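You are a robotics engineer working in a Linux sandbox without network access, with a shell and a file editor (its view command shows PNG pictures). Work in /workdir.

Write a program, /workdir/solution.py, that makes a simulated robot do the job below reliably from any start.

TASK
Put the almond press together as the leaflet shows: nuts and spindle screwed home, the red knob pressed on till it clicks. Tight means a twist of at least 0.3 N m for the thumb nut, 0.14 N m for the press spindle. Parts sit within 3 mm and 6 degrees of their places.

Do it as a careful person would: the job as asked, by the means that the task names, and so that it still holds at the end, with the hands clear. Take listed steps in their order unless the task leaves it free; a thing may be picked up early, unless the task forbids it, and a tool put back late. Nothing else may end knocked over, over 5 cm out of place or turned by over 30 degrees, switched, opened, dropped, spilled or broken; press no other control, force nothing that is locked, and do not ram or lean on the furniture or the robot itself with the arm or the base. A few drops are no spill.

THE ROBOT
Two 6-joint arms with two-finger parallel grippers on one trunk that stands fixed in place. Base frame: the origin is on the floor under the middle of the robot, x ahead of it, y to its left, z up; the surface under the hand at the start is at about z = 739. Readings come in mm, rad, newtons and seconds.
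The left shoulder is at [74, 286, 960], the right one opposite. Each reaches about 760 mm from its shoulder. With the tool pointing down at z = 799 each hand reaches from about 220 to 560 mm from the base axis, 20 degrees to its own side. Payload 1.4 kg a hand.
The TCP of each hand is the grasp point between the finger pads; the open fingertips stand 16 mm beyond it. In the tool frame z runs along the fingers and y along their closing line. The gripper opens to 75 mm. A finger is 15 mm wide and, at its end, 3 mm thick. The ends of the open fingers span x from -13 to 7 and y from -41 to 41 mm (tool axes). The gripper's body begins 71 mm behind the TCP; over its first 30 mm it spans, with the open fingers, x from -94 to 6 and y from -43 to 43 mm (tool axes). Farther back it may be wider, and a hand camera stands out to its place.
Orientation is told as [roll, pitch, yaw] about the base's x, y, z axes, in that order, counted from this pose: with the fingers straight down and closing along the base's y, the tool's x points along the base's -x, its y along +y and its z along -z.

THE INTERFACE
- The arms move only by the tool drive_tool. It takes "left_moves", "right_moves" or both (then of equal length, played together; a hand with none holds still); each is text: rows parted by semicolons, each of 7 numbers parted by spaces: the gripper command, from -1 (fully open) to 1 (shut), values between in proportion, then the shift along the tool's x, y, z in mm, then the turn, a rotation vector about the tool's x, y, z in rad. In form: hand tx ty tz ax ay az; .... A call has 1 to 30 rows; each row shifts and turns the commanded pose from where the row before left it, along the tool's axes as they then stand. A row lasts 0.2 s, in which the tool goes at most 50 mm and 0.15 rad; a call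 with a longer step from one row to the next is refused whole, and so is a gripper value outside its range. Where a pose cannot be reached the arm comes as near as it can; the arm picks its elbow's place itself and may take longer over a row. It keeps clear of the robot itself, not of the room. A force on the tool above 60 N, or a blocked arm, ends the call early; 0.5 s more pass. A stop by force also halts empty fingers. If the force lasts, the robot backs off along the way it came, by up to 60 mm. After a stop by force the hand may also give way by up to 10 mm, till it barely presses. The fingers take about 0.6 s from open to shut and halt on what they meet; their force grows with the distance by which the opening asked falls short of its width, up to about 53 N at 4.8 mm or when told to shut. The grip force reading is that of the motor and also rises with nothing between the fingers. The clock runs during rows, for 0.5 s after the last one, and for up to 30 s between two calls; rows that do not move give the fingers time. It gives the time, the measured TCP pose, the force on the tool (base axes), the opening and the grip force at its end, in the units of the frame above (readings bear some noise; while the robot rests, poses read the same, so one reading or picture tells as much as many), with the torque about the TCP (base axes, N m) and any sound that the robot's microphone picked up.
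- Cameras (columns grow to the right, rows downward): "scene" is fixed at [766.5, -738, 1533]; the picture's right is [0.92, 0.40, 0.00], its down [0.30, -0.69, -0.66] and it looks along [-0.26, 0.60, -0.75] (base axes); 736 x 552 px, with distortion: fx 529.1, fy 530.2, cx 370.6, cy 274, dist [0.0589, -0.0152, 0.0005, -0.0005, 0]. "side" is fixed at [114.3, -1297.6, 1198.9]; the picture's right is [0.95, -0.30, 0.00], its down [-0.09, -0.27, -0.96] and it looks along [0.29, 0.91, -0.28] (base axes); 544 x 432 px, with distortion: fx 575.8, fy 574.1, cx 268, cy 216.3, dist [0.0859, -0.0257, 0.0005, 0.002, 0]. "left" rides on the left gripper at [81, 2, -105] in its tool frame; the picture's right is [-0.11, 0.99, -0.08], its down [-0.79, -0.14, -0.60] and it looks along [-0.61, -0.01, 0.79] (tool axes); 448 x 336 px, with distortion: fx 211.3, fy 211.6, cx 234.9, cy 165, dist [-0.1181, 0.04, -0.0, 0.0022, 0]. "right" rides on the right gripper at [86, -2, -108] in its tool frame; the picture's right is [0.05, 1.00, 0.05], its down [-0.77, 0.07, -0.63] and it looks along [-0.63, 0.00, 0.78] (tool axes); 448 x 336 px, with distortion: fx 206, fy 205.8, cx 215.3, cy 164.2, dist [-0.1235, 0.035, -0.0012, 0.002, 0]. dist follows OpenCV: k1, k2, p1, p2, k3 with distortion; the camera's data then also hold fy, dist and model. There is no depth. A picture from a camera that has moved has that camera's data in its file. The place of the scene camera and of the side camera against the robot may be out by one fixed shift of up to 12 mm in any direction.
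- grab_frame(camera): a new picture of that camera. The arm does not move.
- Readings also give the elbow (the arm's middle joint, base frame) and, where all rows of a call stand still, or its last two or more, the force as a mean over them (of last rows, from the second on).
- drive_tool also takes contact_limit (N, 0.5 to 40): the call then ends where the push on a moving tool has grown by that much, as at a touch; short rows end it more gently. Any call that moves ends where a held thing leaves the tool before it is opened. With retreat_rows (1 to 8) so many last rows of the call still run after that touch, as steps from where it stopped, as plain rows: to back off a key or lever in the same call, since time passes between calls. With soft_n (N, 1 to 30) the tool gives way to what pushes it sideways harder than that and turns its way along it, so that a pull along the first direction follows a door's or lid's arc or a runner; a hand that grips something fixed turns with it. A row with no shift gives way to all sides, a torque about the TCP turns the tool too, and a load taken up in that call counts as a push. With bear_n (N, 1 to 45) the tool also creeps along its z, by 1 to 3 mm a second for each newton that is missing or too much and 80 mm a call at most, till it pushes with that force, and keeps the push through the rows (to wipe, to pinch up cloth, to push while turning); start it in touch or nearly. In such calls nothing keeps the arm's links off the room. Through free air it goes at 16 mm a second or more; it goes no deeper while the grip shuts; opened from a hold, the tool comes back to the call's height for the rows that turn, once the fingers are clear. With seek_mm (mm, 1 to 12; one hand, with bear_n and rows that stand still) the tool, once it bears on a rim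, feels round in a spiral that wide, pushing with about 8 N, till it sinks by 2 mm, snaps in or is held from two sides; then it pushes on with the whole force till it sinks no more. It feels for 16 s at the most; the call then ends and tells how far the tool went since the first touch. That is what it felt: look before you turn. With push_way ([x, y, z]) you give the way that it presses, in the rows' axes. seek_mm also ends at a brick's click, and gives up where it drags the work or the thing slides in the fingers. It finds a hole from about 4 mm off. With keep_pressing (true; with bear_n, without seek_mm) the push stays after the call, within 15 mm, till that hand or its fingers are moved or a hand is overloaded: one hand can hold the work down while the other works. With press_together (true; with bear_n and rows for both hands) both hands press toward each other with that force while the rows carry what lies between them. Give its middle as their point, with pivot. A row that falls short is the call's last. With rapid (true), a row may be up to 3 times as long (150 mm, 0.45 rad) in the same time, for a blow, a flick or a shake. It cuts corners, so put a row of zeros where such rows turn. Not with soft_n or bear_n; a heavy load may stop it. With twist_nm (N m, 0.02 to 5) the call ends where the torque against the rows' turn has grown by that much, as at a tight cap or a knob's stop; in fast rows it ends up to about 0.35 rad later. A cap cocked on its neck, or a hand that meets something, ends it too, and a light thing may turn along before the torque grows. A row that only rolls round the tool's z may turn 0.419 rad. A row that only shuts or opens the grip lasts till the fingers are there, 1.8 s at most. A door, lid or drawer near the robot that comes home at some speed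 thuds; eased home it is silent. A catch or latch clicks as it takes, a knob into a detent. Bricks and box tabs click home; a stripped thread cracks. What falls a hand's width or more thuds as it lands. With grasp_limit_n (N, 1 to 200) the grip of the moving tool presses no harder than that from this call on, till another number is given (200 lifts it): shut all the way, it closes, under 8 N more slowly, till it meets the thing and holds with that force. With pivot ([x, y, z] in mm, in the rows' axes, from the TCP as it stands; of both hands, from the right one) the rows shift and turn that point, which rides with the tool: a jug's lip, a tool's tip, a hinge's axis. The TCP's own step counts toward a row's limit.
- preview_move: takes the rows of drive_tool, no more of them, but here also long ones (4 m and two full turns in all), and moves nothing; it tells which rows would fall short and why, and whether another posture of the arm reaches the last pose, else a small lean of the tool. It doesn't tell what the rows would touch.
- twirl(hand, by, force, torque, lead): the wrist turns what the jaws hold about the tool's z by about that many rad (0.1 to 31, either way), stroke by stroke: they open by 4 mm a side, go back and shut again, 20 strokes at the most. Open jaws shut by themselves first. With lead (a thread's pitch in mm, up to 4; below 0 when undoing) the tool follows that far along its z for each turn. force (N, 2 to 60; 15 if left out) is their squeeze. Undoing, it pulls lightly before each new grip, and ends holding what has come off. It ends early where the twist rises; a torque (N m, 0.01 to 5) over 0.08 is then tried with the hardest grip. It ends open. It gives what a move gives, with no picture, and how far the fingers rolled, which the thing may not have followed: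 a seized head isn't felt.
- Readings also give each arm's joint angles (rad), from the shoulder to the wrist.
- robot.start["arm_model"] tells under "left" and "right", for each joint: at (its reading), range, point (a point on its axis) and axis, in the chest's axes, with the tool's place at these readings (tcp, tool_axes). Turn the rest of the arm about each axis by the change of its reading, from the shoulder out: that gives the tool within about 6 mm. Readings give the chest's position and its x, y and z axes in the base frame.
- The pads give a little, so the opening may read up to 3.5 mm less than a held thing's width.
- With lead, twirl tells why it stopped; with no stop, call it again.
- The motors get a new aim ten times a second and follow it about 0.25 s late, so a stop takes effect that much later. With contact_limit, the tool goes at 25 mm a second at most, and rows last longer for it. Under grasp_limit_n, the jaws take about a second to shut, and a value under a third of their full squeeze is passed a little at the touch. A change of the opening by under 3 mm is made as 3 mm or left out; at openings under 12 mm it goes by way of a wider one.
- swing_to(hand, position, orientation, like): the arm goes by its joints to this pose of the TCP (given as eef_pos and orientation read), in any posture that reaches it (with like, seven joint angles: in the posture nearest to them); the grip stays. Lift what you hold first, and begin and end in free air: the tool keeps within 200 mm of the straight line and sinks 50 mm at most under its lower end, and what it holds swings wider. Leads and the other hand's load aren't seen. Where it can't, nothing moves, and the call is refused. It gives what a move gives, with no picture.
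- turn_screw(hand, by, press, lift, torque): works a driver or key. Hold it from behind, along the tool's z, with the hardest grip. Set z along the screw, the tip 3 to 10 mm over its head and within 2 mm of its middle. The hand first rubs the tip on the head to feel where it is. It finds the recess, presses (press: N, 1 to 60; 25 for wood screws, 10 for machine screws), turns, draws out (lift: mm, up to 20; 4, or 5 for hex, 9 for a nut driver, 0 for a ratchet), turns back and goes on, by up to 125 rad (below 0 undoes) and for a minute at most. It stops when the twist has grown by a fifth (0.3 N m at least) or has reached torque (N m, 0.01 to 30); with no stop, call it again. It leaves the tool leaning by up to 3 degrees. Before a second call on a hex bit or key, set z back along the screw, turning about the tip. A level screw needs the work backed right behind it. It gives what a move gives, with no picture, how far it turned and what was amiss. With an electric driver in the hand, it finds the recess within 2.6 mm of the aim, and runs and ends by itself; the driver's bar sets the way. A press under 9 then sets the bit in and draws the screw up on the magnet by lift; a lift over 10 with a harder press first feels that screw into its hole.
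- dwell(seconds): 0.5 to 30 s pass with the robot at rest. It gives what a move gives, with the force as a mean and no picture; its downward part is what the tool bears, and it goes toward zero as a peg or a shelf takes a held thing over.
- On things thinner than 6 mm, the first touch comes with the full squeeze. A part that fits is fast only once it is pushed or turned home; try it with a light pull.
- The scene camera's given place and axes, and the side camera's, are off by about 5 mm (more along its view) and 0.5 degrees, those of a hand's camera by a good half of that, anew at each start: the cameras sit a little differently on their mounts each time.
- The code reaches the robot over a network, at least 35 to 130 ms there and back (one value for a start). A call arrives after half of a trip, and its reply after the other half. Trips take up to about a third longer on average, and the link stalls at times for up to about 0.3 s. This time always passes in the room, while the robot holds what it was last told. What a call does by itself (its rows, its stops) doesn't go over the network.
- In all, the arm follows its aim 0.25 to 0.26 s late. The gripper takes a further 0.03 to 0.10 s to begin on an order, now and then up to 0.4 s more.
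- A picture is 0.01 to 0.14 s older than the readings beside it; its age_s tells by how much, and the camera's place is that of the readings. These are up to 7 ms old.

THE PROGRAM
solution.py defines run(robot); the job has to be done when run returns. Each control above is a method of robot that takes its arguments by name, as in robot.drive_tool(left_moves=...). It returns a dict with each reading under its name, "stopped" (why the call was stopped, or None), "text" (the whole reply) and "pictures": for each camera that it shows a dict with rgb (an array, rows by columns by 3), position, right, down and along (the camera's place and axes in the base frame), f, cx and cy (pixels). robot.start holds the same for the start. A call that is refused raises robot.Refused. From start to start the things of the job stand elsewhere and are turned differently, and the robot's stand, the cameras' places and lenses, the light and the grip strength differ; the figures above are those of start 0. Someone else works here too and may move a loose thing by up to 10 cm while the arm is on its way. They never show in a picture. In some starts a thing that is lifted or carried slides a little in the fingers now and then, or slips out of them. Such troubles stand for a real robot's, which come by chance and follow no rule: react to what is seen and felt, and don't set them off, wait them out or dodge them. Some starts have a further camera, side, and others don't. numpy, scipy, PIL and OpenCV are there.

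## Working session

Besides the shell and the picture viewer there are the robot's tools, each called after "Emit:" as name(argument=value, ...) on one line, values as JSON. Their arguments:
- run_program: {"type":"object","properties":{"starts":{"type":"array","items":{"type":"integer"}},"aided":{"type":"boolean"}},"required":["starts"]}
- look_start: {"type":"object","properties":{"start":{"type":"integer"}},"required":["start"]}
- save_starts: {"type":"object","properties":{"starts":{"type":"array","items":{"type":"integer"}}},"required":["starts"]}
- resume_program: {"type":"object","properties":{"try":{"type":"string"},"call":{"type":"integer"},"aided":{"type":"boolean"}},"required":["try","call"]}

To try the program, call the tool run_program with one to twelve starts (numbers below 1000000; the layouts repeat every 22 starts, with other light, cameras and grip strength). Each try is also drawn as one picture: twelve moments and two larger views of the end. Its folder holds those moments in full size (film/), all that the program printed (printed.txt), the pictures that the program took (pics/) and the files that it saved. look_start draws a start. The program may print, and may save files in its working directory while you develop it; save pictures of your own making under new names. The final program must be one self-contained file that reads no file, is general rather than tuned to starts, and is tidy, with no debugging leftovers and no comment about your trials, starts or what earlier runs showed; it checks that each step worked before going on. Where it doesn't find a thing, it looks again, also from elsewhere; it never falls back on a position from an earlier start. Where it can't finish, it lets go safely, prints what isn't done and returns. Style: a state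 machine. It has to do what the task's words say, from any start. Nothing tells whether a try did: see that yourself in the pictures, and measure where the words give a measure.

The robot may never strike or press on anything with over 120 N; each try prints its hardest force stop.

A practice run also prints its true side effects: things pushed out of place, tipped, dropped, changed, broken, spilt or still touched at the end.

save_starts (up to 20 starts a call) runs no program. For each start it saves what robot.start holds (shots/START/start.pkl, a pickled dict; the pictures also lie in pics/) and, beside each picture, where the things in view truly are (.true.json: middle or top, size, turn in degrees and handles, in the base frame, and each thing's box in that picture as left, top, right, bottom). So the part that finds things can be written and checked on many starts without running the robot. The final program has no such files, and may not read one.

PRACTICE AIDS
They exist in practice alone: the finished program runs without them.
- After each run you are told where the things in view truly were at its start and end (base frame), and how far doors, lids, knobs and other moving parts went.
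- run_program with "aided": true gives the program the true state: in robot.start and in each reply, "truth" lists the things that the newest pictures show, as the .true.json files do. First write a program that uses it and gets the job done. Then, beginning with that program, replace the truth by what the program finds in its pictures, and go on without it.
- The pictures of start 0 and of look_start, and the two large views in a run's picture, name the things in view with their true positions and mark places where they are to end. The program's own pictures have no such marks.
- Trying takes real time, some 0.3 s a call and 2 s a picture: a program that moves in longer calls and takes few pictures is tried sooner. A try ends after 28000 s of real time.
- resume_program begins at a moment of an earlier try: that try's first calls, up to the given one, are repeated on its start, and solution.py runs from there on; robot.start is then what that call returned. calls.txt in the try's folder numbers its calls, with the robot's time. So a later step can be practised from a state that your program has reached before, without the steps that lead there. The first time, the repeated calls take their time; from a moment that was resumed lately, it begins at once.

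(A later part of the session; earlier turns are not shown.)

```bash
cd /workdir && cat src/00_head.py src/10_solids.py src/15_shapes.py
```

```text
"""Puts the almond press together as its leaflet shows."""

import collections
import copy
import functools
import itertools
import math

import cv2
import numpy as np
from scipy import ndimage
from scipy.spatial import ConvexHull
from scipy.spatial.transform import Rotation

PI = math.pi
UP = np.array([0.0, 0.0, 1.0])


# ---------------------------------------------------------------- poses

def turn(axis, angle):
    """Rotations about x, y or z (0, 1, 2) by one angle or by an array of them."""
    i, j = (axis + 1) % 3, (axis + 2) % 3
    R = np.zeros(np.shape(angle) + (3, 3))
    R[..., axis, axis] = 1
    R[..., i, i] = R[..., j, j] = np.cos(angle)
    R[..., j, i] = np.sin(angle)
    R[..., i, j] = -R[..., j, i]
    return R


rx, ry, rz = (functools.partial(turn, axis) for axis in range(3))


def rot(vector):
    return cv2.Rodrigues(np.array(vector, float))[0]


def rotvec(R):
    return Rotation.from_matrix(R).as_rotvec()


def swing(a, b):
    """The least rotation that turns the unit vector a into b."""
    axis = np.cross(a, b)
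    return rot(unit(axis) * math.atan2(norm(axis), a @ b))


def pose(R=np.eye(3), p=(0, 0, 0)):
    T = np.zeros(np.broadcast_shapes(R.shape[:-2], np.shape(p)[:-1]) + (4, 4))
    T[..., :3, :3], T[..., :3, 3], T[..., 3, 3] = R, p, 1
    return T


def shift(x=0.0, y=0.0, z=0.0):
    return pose(p=(x, y, z))


def inv(T):
    return pose(T[:3, :3].T, -T[:3, :3].T @ T[:3, 3])


def apply(T, points):
    origin = T[:3, 3] if T.ndim == 2 else T[..., None, :3, 3]
    return np.asarray(points, float) @ T[..., :3, :3].swapaxes(-1, -2) + origin


def nudge(T, twist):
    """T shifted by twist[:3] and turned about its own origin by twist[3:], in outer axes."""
    return pose(rot(twist[3:]) @ T[:3, :3], T[:3, 3] + twist[:3])


def gap(A, B):
    """The twist that nudges A onto B."""
    return np.concatenate([B[:3, 3] - A[:3, 3], rotvec(B[:3, :3] @ A[:3, :3].T)])


def norm(v):
    return np.linalg.norm(v, axis=-1)


def unit(v):
    return v / (norm(v)[..., None] + 1e-12)


def wrap(angle, period=2 * PI):
    return (angle + period / 2) % period - period / 2


def bearing(v):
    return math.atan2(v[1], v[0])


def heading(angle):
    return np.array([math.cos(angle), math.sin(angle), 0.0])


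def lean(T):
    """Angle between a pose's z axis and the vertical."""
    return math.acos(np.clip(T[2, 2], -1, 1))
# ---------------------------------------------------------------- solids

TABLE, WOOD, BRASS, STEEL, GREEN, RED, BLACK, CREAM, MESH, FINGER, SHINE = range(11)


def line_samples(a, b, step):
    n = max(1, int(norm(b - a) / step))
    return a + np.outer((np.arange(n) + 0.5) / n, b - a), np.tile(unit(b - a), (n, 1))


class Round:
    """A cylinder or pipe along z. `rims` names the end circles that show as edges."""

    def __init__(self, stuff, r, z0, z1, bore=0.0, at=(0, 0), rims="low high"):
        self.stuff, self.r, self.z0, self.z1, self.bore = stuff, r, z0, z1, bore
        self.at = np.array([*at, 0.0])
        self.rims = [(r, z) for end, z in (("low", z0), ("high", z1)) if end in rims]
        if bore and "high" in rims:
            self.rims.append((bore, z1))
        self.middle = self.at + UP * (z0 + z1) / 2
        self.extent = math.hypot(r, (z1 - z0) / 2)

    def edges(self, eye, step):
        for r, z in self.rims:
            a = np.linspace(0, 2 * PI, max(6, int(2 * PI * r / step)), endpoint=False)
            c, s = np.cos(a), np.sin(a)
            yield np.stack([r * c, r * s, z + 0 * a], 1) + self.at, np.stack([-s, c, 0 * a], 1)
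        toward = (eye - self.at)[:2]
        if norm(toward) > self.r and self.z1 - self.z0 > 4:
            for side in (-1, 1):
                a = bearing(toward) + side * math.acos(self.r / norm(toward))
                foot = self.at + self.r * heading(a)
                yield line_samples(foot + UP * self.z0, foot + UP * self.z1, step)

    def cast(self, eye, rays, shrink):
        """Where each ray enters (inf if it misses), and through which face."""
        o = eye - self.at
        a = rays[:, 0] ** 2 + rays[:, 1] ** 2 + 1e-12
        nearest = -(rays[:, :2] @ o[:2]) / a
        miss = o[:2] @ o[:2] - a * nearest ** 2
        half = np.sqrt(np.maximum((self.r - shrink) ** 2 - miss, 0) / a)
        thin = min(shrink, (self.z1 - self.z0) / 2)
        ta, tb = ((z - o[2]) / (rays[:, 2] + 1e-12) for z in (self.z0 + thin, self.z1 - thin))
        flat = np.minimum(ta, tb)
        enter = np.maximum(flat, nearest - half)
        leave = np.minimum(np.maximum(ta, tb), nearest + half)
        if self.bore:
            half = np.sqrt(np.maximum((self.bore + shrink) ** 2 - miss, 0) / a)
            enter = np.where(abs(enter - nearest) < half, nearest + half, enter)
        return np.where((enter < leave) & (enter > 0), enter, np.inf), (enter > flat).astype(int)

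    def distance(self, points):
        r = norm(points[:, :2] - self.at[:2])
        across = np.maximum(r - self.r, self.bore - r) if self.bore else r - self.r
        along = np.maximum(self.z0 - points[:, 2], points[:, 2] - self.z1)
        inside = np.minimum(np.maximum(across, along), 0)
        return inside + np.hypot(np.maximum(across, 0), np.maximum(along, 0))


class Hull:
    """A convex solid. `lines` (pairs of corners) are the edges that show in pictures."""

    def __init__(self, stuff, corners, lines=()):
        self.stuff, self.corners, self.lines = stuff, np.array(corners, float), lines
        self.planes = np.unique(ConvexHull(self.corners).equations.round(6), axis=0)
        self.middle = self.corners.mean(0)
        self.extent = norm(self.corners - self.middle).max()

    def edges(self, eye, step):
        for a, b in self.lines:
            yield line_samples(self.corners[a], self.corners[b], step)

    def cast(self, eye, rays, shrink):
        rate = rays @ self.planes[:, :3].T + 1e-12
        t = -(self.planes[:, :3] @ eye + self.planes[:, 3] + shrink) / rate
        inward = np.where(rate < 0, t, -np.inf)
        enter, leave = inward.max(1), np.where(rate > 0, t, np.inf).min(1)
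        return np.where((enter < leave) & (enter > 0), enter, np.inf), inward.argmax(1)

    def distance(self, points):
        return (points @ self.planes[:, :3].T + self.planes[:, 3]).max(1)


def box(stuff, xs, ys, zs, shown=True):
    lines = [(i, i | bit) for i in range(8) for bit in (1, 2, 4) if not i & bit]
    return Hull(stuff, list(itertools.product(xs, ys, zs)), lines if shown else ())


def hole(r, z, at=(0, 0)):
    return Round(BLACK, r, z - 0.2, z + 0.05, at=at, rims="high")


class Body:
    """Solids at a pose and a scale."""

    def __init__(self, solids, T, scale=1.0):
        self.solids, self.T, self.scale = solids, T, scale
        self.middle = apply(T, solids[0].middle * scale)
        self.extent = scale * max(math.dist(s.middle, solids[0].middle) + s.extent for s in solids)

    def local(self, points):
        return (points - self.T[:3, 3]) @ self.T[:3, :3] / self.scale

    def edges(self, eye, step):
        """Points and tangents along the edges as seen from eye, and the number of each one's curve."""
        curves = [c for s in self.solids for c in s.edges(self.local(eye), step)]
        points, tangents = (np.vstack(part) for part in zip(*curves))
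        number = np.repeat(np.arange(len(curves)), [len(c[0]) for c in curves])
        return apply(self.T, points * self.scale), tangents @ self.T[:3, :3].T, number

    def skin(self, step=14.0):
        """Points spread along its edges."""
        return self.edges(apply(self.T, [300.0, 200.0, 100.0]), step)[0]

    def distance(self, points):
        local = self.local(points)
        return self.scale * np.min([s.distance(local) for s in self.solids], axis=0)


def cast(bodies, eye, rays, shrink=0.0):
    """Range, stuff and face number of what each unit ray meets first."""
    best = np.full(len(rays), 1e6)
    stuff, face = np.full(len(rays), TABLE), np.zeros(len(rays), int)
    for body in bodies:
        to = body.middle - eye
        if not len(rays) or to @ to - max((rays @ to).max(), 0) ** 2 > (body.extent - shrink) ** 2:
            continue
        o, d = body.local(eye), rays @ body.T[:3, :3]
        for solid in body.solids:
            to = solid.middle - o
            near = np.flatnonzero(to @ to - (d @ to) ** 2 < (solid.extent - shrink) ** 2)
            if len(near):
                t, entered = solid.cast(o, d[near], shrink)
                first = t * body.scale < best[near]
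                hit = near[first]
                best[hit], stuff[hit], face[hit] = t[first] * body.scale, solid.stuff, entered[first]
    return best, stuff, face
# ---------------------------------------------------------------- the kit, at its nominal size

# In the base's axes x runs from rod to rod and the cup's shelf lies toward -y.
AXIS_Y, ROD_X, RING_Y = 33.6, 75.0, -60.4
SHELF_Z, BLOCK_Z, ROD_Z = 19.5, 70.5, 199.0

SHAPES = {
    "base": [box(WOOD, (-95, 95), (-95, 95), (0, SHELF_Z)), box(WOOD, (-95, 95), (-26.3, 95), (SHELF_Z, BLOCK_Z)),
             Round(BRASS, 30.5, SHELF_Z + 0.5, SHELF_Z + 2.5, 25.5, (0, RING_Y), "high"),
             *[Round(STEEL, 3.8, BLOCK_Z, ROD_Z, at=(s * ROD_X, AXIS_Y)) for s in (-1, 1)],
             *[Round(BRASS, 3.8, BLOCK_Z, 78, at=(s * x, y)) for s in (-1, 1) for x, y in ((13.3, -18.9), (38.2, 72.2))]],
    "cup": [Round(CREAM, 23.3, 0, 33.5, 21, rims="low"), Round(CREAM, 25.5, 33.5, 35.8, 21.5, rims="high"),
            Round(CREAM, 22, 0, 3, rims="")],
    "strainer": [Round(GREEN, 27.3, 14, 24.3, 24), Round(STEEL, 24, 14, 15, rims=""), Round(STEEL, 15, 0, 14, rims="")],
    "pan": [Round(GREEN, 48.5, 0, 22, 45.5), Round(GREEN, 46, 0, 3, rims=""), box(GREEN, (-8, 8), (-87.6, -46), (0.3, 11))],
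    "sieve": [Round(STEEL, 38.2, 0, 3.2), Round(STEEL, 4.5, 3.2, 19.8)],
    "basket": [Round(MESH, 36.5, 0, 55, 35, rims="low"), Round(MESH, 38, 55, 57, 35, rims="high")],
    "ram": [Round(WOOD, 34.1, 0, 9.5), Round(WOOD, 11.4, 9.5, 64)],
    "cap": [Round(BLACK, 15.6, 0, 12.5)],
    "tube": [Round(STEEL, 9.5, 0, 100), hole(4.5, 100)],
    "yoke": [box(GREEN, (-93.9, 93.9), (-15.3, 15.3), (0, 12.5)), Round(BRASS, 12.6, 12.5, 19.5), hole(6, 19.5),
             hole(4.7, 12.5, (-ROD_X, 0)), hole(4.7, 12.5, (ROD_X, 0))],
    "nut": [Round(BRASS, 14, 6, 15.5), Round(BRASS, 8.5, 0, 6, rims="low"), hole(3.5, 15.5)],
    "spindle": [Round(STEEL, 5, 0, 28, rims="low"), Round(STEEL, 6, 28, 55.5, rims=""), Round(STEEL, 13.1, 55.5, 69.5),
                Round(STEEL, 4.5, 69.5, 79.5, rims="high")],
    "knob": [Round(RED, 27.3, 0, 14.5)],
    "holder": [box(WOOD, (-91, 91), (-24.1, 24.1), (0, 27.8)), hole(6, 27.8, (62.7, 0))],
    "leaflet": [Hull(CREAM, [(x, y, z) for x in (-210, 210) for y, z in ((0, 0), (163, 266), (168, 263), (5, 0))],
                     [(0, 4), (0, 1), (4, 5), (1, 5)]),
                box(CREAM, (-190, 190), (8, 190), (0, 2), False)],
}
# The flanks of the lying spindle mirror the table, so only a grey core of it shows.
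SPINDLE_CORE = [Round(SHINE, 5.5, -1, 55, rims="low"), Round(SHINE, 12, 55, 70), Round(SHINE, 4.5, 70, 80, rims="high")]


def finger(s):
    tip = [(8.9, 0, 14.7), (8.9, s * 1.0, 14.7), (-6.5, 0, 14.7), (-6.5, s * 1.0, 14.7)]
    knee = [(8.9, 0, -14.6), (8.9, s * 6.4, -14.6), (-26.2, 0, -14.6), (-26.2, s * 4, -14.6)]
    root = [(8.9, s * 23.5, -56), (-44.7, 0, -42), *itertools.product((8.9, -60), (0, s * 24), (-70,))]
    return [Hull(FINGER, tip + knee, [(0, 2), (1, 5), (2, 6)]), Hull(FINGER, knee + root, [(1, 4), (2, 5)]),
            box(FINGER, (-96, -50), (0, s * 22), (-68, -54), False)]


FINGERS = {s: finger(s) for s in (-1, 1)}
PALM = [box(FINGER, (-94, 7), (-48, 48), (-100, -61), False), Round(FINGER, 30, -200, -100, at=(-44, 0)),
        box(FINGER, (-15, 65), (-8, 8), (-124, -108), False)]
HAND_CAMERA = [box(FINGER, (-13, 13), (-13, 13), (-26, -2), False)]
```

```bash
cd /workdir && cat src/20_picture.py src/30_belief.py src/35_kinematics.py
```

```text
# ---------------------------------------------------------------- pictures

# Log colours are compared as lightness, redness and yellowness; hue counts more than shade.
OPPONENT = np.array([[0.33, 0.34, 0.33], [2.0, -2.0, 0.0], [1.0, 1.0, -2.0]], np.float32)
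# Roughly how each stuff differs from a plain table top, in those terms.
TONES = np.array([
    [0.0, 0.0, 0.0], [-0.15, 0.3, 0.55], [0.05, 0.2, 1.2], [0.0, -0.1, -0.25], [-0.6, -0.85, -0.1],
    [-0.5, 1.6, 0.7], [-0.9, -0.07, -0.2], [0.0, -0.03, -0.1], [-0.3, -0.05, -0.1], [-0.7, -0.08, -0.3],
    [0.7, 0.0, 0.0]])


class Picture:
    """One camera picture with its lens."""

    def __init__(self, camera, data):
        self.camera = camera
        self.rgb = cv2.GaussianBlur(np.asarray(data["rgb"], np.float32), (0, 0), 0.6) + 12
        self.size = np.array(self.rgb.shape[1::-1])
        self.focus = np.array([data["f"], data.get("fy", data["f"])])
        self.centre = np.array([data["cx"], data["cy"]])
        self.lens = np.array(data.get("dist", np.zeros(5)), float)
        axes = np.array([data["right"], data["down"], data["along"]], float).T
        self.told = pose(Rotation.from_matrix(axes).as_matrix(), data["position"])
        self.slope_cache = {}

    def project(self, points):
        """Pixels of points given in the camera's axes."""
        x, y = np.clip(points[..., :2] / np.maximum(points[..., 2:], 1.0), -3, 3).T
        k1, k2, p1, p2, k3 = self.lens
        r2 = x * x + y * y
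        radial = 1 + r2 * (k1 + r2 * (k2 + r2 * k3))
        radial = np.where((r2 < 3) & (points[..., 2].T > 1), radial, 1e3)
        u = x * radial + 2 * p1 * x * y + p2 * (r2 + 2 * x * x)
        v = y * radial + 2 * p2 * x * y + p1 * (r2 + 2 * y * y)
        return np.array([u, v]).T * self.focus + self.centre

    def rays(self, pixels):
        flat = (np.asarray(pixels, float).reshape(-1, 1, 2) - self.centre) / self.focus
        xy = cv2.undistortPoints(flat, np.eye(3), self.lens).reshape(-1, 2)
        return unit(np.column_stack([xy, np.ones(len(xy))]))

    def within(self, pixels, border=0):
        return ((pixels >= border) & (pixels <= self.size - 1 - border)).all(-1)

    def sample(self, pixels):
        return cv2.remap(self.rgb, pixels.astype(np.float32), None, cv2.INTER_LINEAR,
                         borderMode=cv2.BORDER_REPLICATE)

    def sheen(self):
        """The same view, with lightness standing for glints and for lack of tint. Polished steel stands out in it."""
        twin, tones = copy.copy(self), np.log(self.rgb) @ OPPONENT.T
        light, tint = tones[..., 0].copy(), cv2.GaussianBlur(tones @ np.float32([0, 1.1, 2.7]), (0, 0), 0.5)
        usual = cv2.medianBlur(np.uint8(np.clip(50 + 50 * tint, 0, 255)), 81) / np.float32(50) - 1
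        glints = cv2.GaussianBlur(abs(light - cv2.GaussianBlur(light, (0, 0), 1.3)), (0, 0), 1.1)
        sheen = np.clip(usual - tint, -0.1, 1.0) + 0.7 * glints / (glints + 0.03)
        twin.rgb, twin.slope_cache = np.dstack([np.exp(sheen)] * 3), {}
        return twin

    def slopes(self, blur):
        """Per pixel, the colour step of an edge across the columns and across the rows."""
        if blur not in self.slope_cache:
            tone = cv2.GaussianBlur(np.log(self.rgb) @ OPPONENT.T, (0, 0), blur)
            gain = math.hypot(blur, 1.2) * 2.5 / 8
            self.slope_cache[blur] = np.concatenate(
                [cv2.Sobel(tone, -1, *way, scale=gain) for way in ((1, 0), (0, 1))], axis=2)
        return self.slope_cache[blur]


class Outline:
    """The edge points of a body that show from a camera pose, and the colour step due at each."""

    def __init__(self, picture, camera, body, screens, spacing=3.0):
        self.picture = picture.sheen if body.solids[0].stuff == SHINE else picture
        eye = camera[:3, 3]
        self.pixel = norm(body.T[:3, 3] - eye) / picture.focus[0]
        points, tangents, curve = body.edges(eye, spacing * self.pixel)
        rays, ranges = unit(points - eye), norm(points - eye)
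        across = np.cross(rays, tangents)
        facing = np.flatnonzero((norm(across) > 0.25) & (cast([body], eye, rays, 0.3)[0] > ranges - 1.0))
        keep = facing[picture.within(picture.project(apply(inv(camera), points[facing])), 3)]
        keep = keep[cast(screens, eye, rays[keep], 0.3)[0] > ranges[keep] - 1.0]
        self.shown = len(keep) / max(len(facing), 1)
        bodies = [body, *screens]
        aside = unit(across[keep]) / picture.focus[0]
        probes = unit(np.vstack([rays[keep] + k * aside for k in (-1.3, 1.3, -3.5, 3.5)]))
        depth, stuff, face = (a.reshape(4, -1) for a in cast(bodies, eye, probes))
        differs = stuff[0] != stuff[1]
        jumps = abs(depth[0] - depth[1]) > 12 * self.pixel
        real = differs | jumps | (face[0] != face[1])
        if body.solids[0].stuff != FINGER:
            real &= ~((stuff == FINGER) & (depth < ranges[keep])).any(0)
        keep = keep[real]
        self.points = body.local(points[keep])
        self.tangents = tangents[keep] @ body.T[:3, :3]
        self.curve = curve[keep]
        self.stuff = stuff[:2, real]
        self.border = differs[real]
        due = TONES[self.stuff[1]] - TONES[self.stuff[0]]
        self.signed = norm(due) > 0.55
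        self.due = np.where(self.signed[:, None], unit(due), [1.0, 0.0, 0.0])
        self.place(camera, body)

    def __len__(self):
        return len(self.points)

    def place(self, camera, body):
        """Projects the points anew. `flow` is how their pixels move as they shift in the room."""
        self.world = apply(body.T, self.points * body.scale)
        seen = apply(inv(camera), self.world)
        self.pixels = self.picture.project(seen)
        self.flow = np.stack([(self.picture.project(seen + 0.05 * axis) - self.pixels) / 0.05
                              for axis in camera[:3, :3]], axis=2)
        along = unit(np.einsum("nij,nj->ni", self.flow, self.tangents @ body.T[:3, :3].T))
        self.normals = along[:, ::-1] * [-1, 1]

    def motion(self, about):
        """Pixel motion (n, 2, 6) for a twist of the body about a point."""
        return np.concatenate([self.flow, np.cross((self.world - about)[:, None], self.flow)], axis=2)

    def score(self, pixels, blur, pick):
        """For trial pixels (trials, n, 2) of the picked points: how much each lies on a fitting edge."""
        slopes = self.picture.slopes(blur)
        u, v = np.clip(np.rint(pixels).astype(int), 0, self.picture.size - 1).transpose(2, 0, 1)
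        weights = (self.normals[pick, :, None] * self.due[pick, None, :]).reshape(-1, 6).astype(np.float32)
        step = np.einsum("tnc,nc->tn", slopes[v, u], weights)
        step = np.where(self.signed[pick], step, abs(step))
        return step / (abs(step) + 0.5)

    def merit(self, moved):
        """How well the border runs along edges once its pixels are moved, give or take a pixel."""
        jolts = np.array(list(itertools.product((-1, 0, 1), repeat=2)))[:, None]
        u, v = np.clip(np.rint(self.pixels + moved + jolts).astype(int), 0, self.picture.size - 1).transpose(2, 0, 1)
        slopes = self.picture.slopes(1.0)[v, u].reshape(9, -1, 2, 3)
        across, along = (np.einsum("tnic,ni->tnc", slopes, way) for way in (self.normals, self.normals[:, ::-1] * [1, -1]))
        step = np.where(self.signed, (across * self.due).sum(-1), norm(across))
        return ((step - norm(along)) / (norm(across) + norm(along) + 0.1))[:, self.border].mean(1).max()

    def match(self, reach):
        """Per point: how far along its normal the picture's edge lies, and how clear it is (0 to 1)."""
        offsets = np.arange(-reach - 1, reach + 1.01, 0.5)
        line = self.pixels[:, None] + offsets[:, None] * self.normals[:, None]
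        along = (self.normals[:, ::-1] * [1, -1])[:, None]
        colours = sum(self.picture.sample(line + k * along) for k in (-1.1, 0, 1.1)) / 3
        level = colours[:, abs(offsets) < 2.6].mean(1, keepdims=True)
        steps = 3 * ((colours[:, 2:] - colours[:, :-2]) / level) @ OPPONENT.T
        strength = np.where(self.signed[:, None], np.einsum("nkc,nc->nk", steps, self.due), norm(steps))
        before, here, after = strength[:, :-2], strength[:, 1:-1], strength[:, 2:]
        offsets = offsets[2:-2]
        merit = np.where((here >= before) & (here > after), here, 0) * np.exp(-(offsets / reach) ** 2)
        at = (np.arange(len(merit)), merit.argmax(1))
        bend = np.minimum(before[at] - 2 * here[at] + after[at], -1e-6)
        offset = offsets[at[1]] + np.clip(0.25 * (before[at] - after[at]) / bend, -0.25, 0.25)
        clear = np.where(merit[at] > 0, np.clip((here[at] - 0.08) / 0.3, 0, 1), 0)
        return offset, clear


def best_draw(outlines, motions, rng, roam=np.inf):
    """Searches errors of unit spread for those that lay the outlines best on the picture's edges.

    motions[i] (n, 2, d) is the pixel motion of outlines[i] for each of the d errors.
    The search spreads by `roam` pixels at most.
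    """
    picks = []
    for outline in outlines:
        border = np.flatnonzero(outline.border)
        picks.append(rng.permutation(border)[:int(8 + 3 * math.sqrt(len(border)))])
    stacked = np.vstack([np.vstack(motion[pick]) for motion, pick in zip(motions, picks)])
    sway, ways = np.linalg.eigh(2 * stacked.T @ stacked / len(stacked))
    sway, ways = np.sqrt(sway[sway > 1.5]), ways[:, sway > 1.5]
    if not len(sway) or not roam:
        return np.zeros(len(ways))
    motions = [np.vstack(motion[pick] @ ways).T for motion, pick in zip(motions, picks)]
    roams = np.minimum(sway, roam)
    crowd = np.prod(1 + roams / 2)
    trials = 1.2 * roams / sway * rng.standard_normal((int(np.clip(60 * crowd, 100, 4000)), len(sway)))
    for blur in (4.0, 4.0, 2.0, 2.0, 1.0, 1.0)[0 if crowd > 100 else 2 if crowd > 20 else 4:]:
        merit = sum(o.score(o.pixels[pick] + (trials @ motion).reshape(len(trials), -1, 2), blur, pick).sum(1)
                    for o, motion, pick in zip(outlines, motions, picks)) / (len(stacked) / 2)
        best = trials[np.argsort(0.002 * (trials ** 2).sum(1) - merit)[:15]]
        jitter = rng.standard_normal((60 * min(len(sway), 5), len(sway))) * np.minimum(0.5 * blur / sway, 0.5)
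        trials = np.vstack([best, np.repeat(best, len(jitter) // 15, axis=0) + jitter])
    return ways @ best[0]
# ---------------------------------------------------------------- what is known, and how well

class Belief:
    """A Kalman filter. Each member has a `value` and owns a `span` of the errors."""

    def __init__(self):
        self.members = []
        self.spread = np.zeros((0, 0))

    def __len__(self):
        return len(self.spread)

    def correct(self, errors):
        for member in self.members:
            member.correct(errors[member.span])

    def save(self):
        return [member.value for member in self.members], self.spread.copy()

    def restore(self, saved):
        for member, value in zip(self.members, saved[0]):
            member.value = value
        self.spread = saved[1].copy()

    def modes(self, link):
        """Independent errors of unit spread, as columns, that account for all that `link` measures."""
        values, axes = np.linalg.eigh(self.spread)
        root = axes * np.sqrt(np.maximum(values, 0))
        _, sizes, ways = np.linalg.svd(link @ root, full_matrices=False)
        return root @ ways[sizes > 1e-6].T


class Estimate:
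    """Some numbers in the filter."""

    def __init__(self, belief, value, sigmas):
        self.belief, self.value = belief, value
        self.span = slice(len(belief), len(belief) + len(sigmas))
        belief.members.append(self)
        belief.spread = np.pad(belief.spread, (0, len(sigmas)))
        self.loosen(sigmas)

    def correct(self, error):
        self.value = self.value + error

    def loosen(self, sigmas, keep=1.0):
        """Keeps a share of the old error and adds a new one, given by its sigmas or by its modes as columns."""
        spread, keep = self.belief.spread, np.broadcast_to(keep, len(sigmas))
        spread[self.span] *= keep[:, None]
        spread[:, self.span] *= keep
        modes = np.diag(sigmas) if np.ndim(sigmas) == 1 else sigmas
        spread[self.span, self.span] += modes @ modes.T

    def link(self, columns):
        """Columns for this estimate's errors, set among zeros for all the others."""
        whole = np.zeros((len(columns), len(self.belief)))
        whole[:, self.span] = columns
        return whole


def turn_twists(points, axes):
    """Twists about the origin, as columns, of unit turns about lines."""
    return np.vstack([np.cross(points, axes).T, axes.T])


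def pose_twists(axes, point):
    return np.hstack([np.vstack([axes, 0 * axes]), turn_twists(point, axes.T)])


class Frame(Estimate):
    """A pose in a parent frame."""

    def __init__(self, belief, parent, local, sigmas):
        super().__init__(belief, local, sigmas)
        self.parent = parent

    @property
    def T(self):
        return self.parent.T @ self.value if self.parent else self.value

    def correct(self, error):
        self.value = nudge(self.value, error)

    def twists(self):
        if not self.parent:
            return self.link(pose_twists(np.eye(3), self.T[:3, 3]))
        return self.parent.twists() + self.link(pose_twists(self.parent.T[:3, :3], self.T[:3, 3]))

    def put(self, parent, T, sigmas):
        """Starts afresh at the pose T in the room, riding on `parent` from now on."""
        self.parent, self.value = parent, inv(parent.T) @ T
        self.loosen(sigmas, keep=0.0)
# ---------------------------------------------------------------- kinematics

SHOULDER = {"left": np.array([60.0, 300.0, 960.0]), "right": np.array([60.0, -300.0, 960.0])}
JOINT_LOW = np.array([-1.75, -1.1, 0.36, -1.5, -1.5, -2.0])
JOINT_HIGH = np.array([1.75, 1.95, 2.9, 1.49, 1.5, 2.0])
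UPPER_ARM, FOREARM, WRIST, HAND = 264.0, np.array([-60.0, 0.0, 245.0]), 73.95, np.array([44.0, 0.0, 166.3])
FINGERS_DOWN = np.diag([-1.0, 1.0, -1.0])


def forward(side, q):
    """For joint angles (..., 6): the tool's pose, a point on each joint's axis, and those axes."""
    q0, q1, q2, q3, q4, q5 = np.moveaxis(q, -1, 0)
    turret = rz(q0)
    shoulder = SHOULDER[side] + 20 * turret[..., 0]
    elbow = shoulder + UPPER_ARM * (turret @ ry(q1))[..., 2]
    wrist = elbow + turret @ ry(q1 + q2) @ FOREARM
    pitched = turret @ ry(q1 + q2 + q3)
    knuckle = wrist + WRIST * pitched[..., 2]
    R = pitched @ rx(q4) @ rz(q5)
    points = np.stack([SHOULDER[side] + 0 * elbow, shoulder, elbow, wrist, knuckle, knuckle], -2)
    axes = np.stack([turret[..., 2], *[turret[..., 1]] * 3, pitched[..., 0], R[..., 2]], -2)
    return pose(R, knuckle + R @ HAND), points, axes


def inverse(side, T):
    """Joint angles for tool poses (..., 4, 4); nan where the arm is too short."""
    x, y, z = np.moveaxis(T[..., :3, 3] - T[..., :3, :3] @ HAND - SHOULDER[side], -1, 0)
    q0 = np.arctan2(y, x)
    R = rz(-q0) @ T[..., :3, :3]
    q4 = -np.arcsin(np.clip(R[..., 1, 2], -1, 1))
    pitch = np.arctan2(R[..., 0, 2], R[..., 2, 2]) % (2 * PI)
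    rolled = rx(-q4) @ ry(-pitch) @ R
    out, up = np.hypot(x, y) - 20 - WRIST * np.sin(pitch), z - WRIST * np.cos(pitch)
    a, b = UPPER_ARM, norm(FOREARM)
    cosine = (out ** 2 + up ** 2 - a * a - b * b) / (2 * a * b)
    bend = np.arccos(np.where(abs(cosine) <= 1, cosine, np.nan))
    q1 = np.arctan2(out, up) - np.arctan2(b * np.sin(bend), a + b * cosine)
    q2 = bend - math.atan2(FOREARM[0], FOREARM[2])
    return np.stack([q0, q1, q2, pitch - q1 - q2, q4, np.arctan2(rolled[..., 1, 0], rolled[..., 0, 0])], -1)


def jacobian(side, q):
    """The TCP's twist for a unit turn of each joint, as columns."""
    T, points, axes = forward(side, q)
    return turn_twists(points - T[:3, 3], axes)


def own_weight(side, q):
    """Roughly the torques (N m) that the arm's own weight puts on its joints."""
    T, points, axes = forward(side, q)
    lumps = ((points[..., 2, :], 1.2, 2), (points[..., 3, :], 1.0, 3), (points[..., 4, :] + 50 * T[..., :3, 2], 1.0, 5))
    return sum(9.8e-3 * mass * np.cross(at[..., None, :] - points, axes)[..., 2] * (np.arange(6) < joints)
               for at, mass, joints in lumps)


def hand_axes(toward, tilt=0.0, roll=0.0):
    """Tool axes with the fingers leaning by `tilt` from straight down toward a bearing."""
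    return rz(toward) @ ry(-tilt) @ FINGERS_DOWN @ rz(roll)
```

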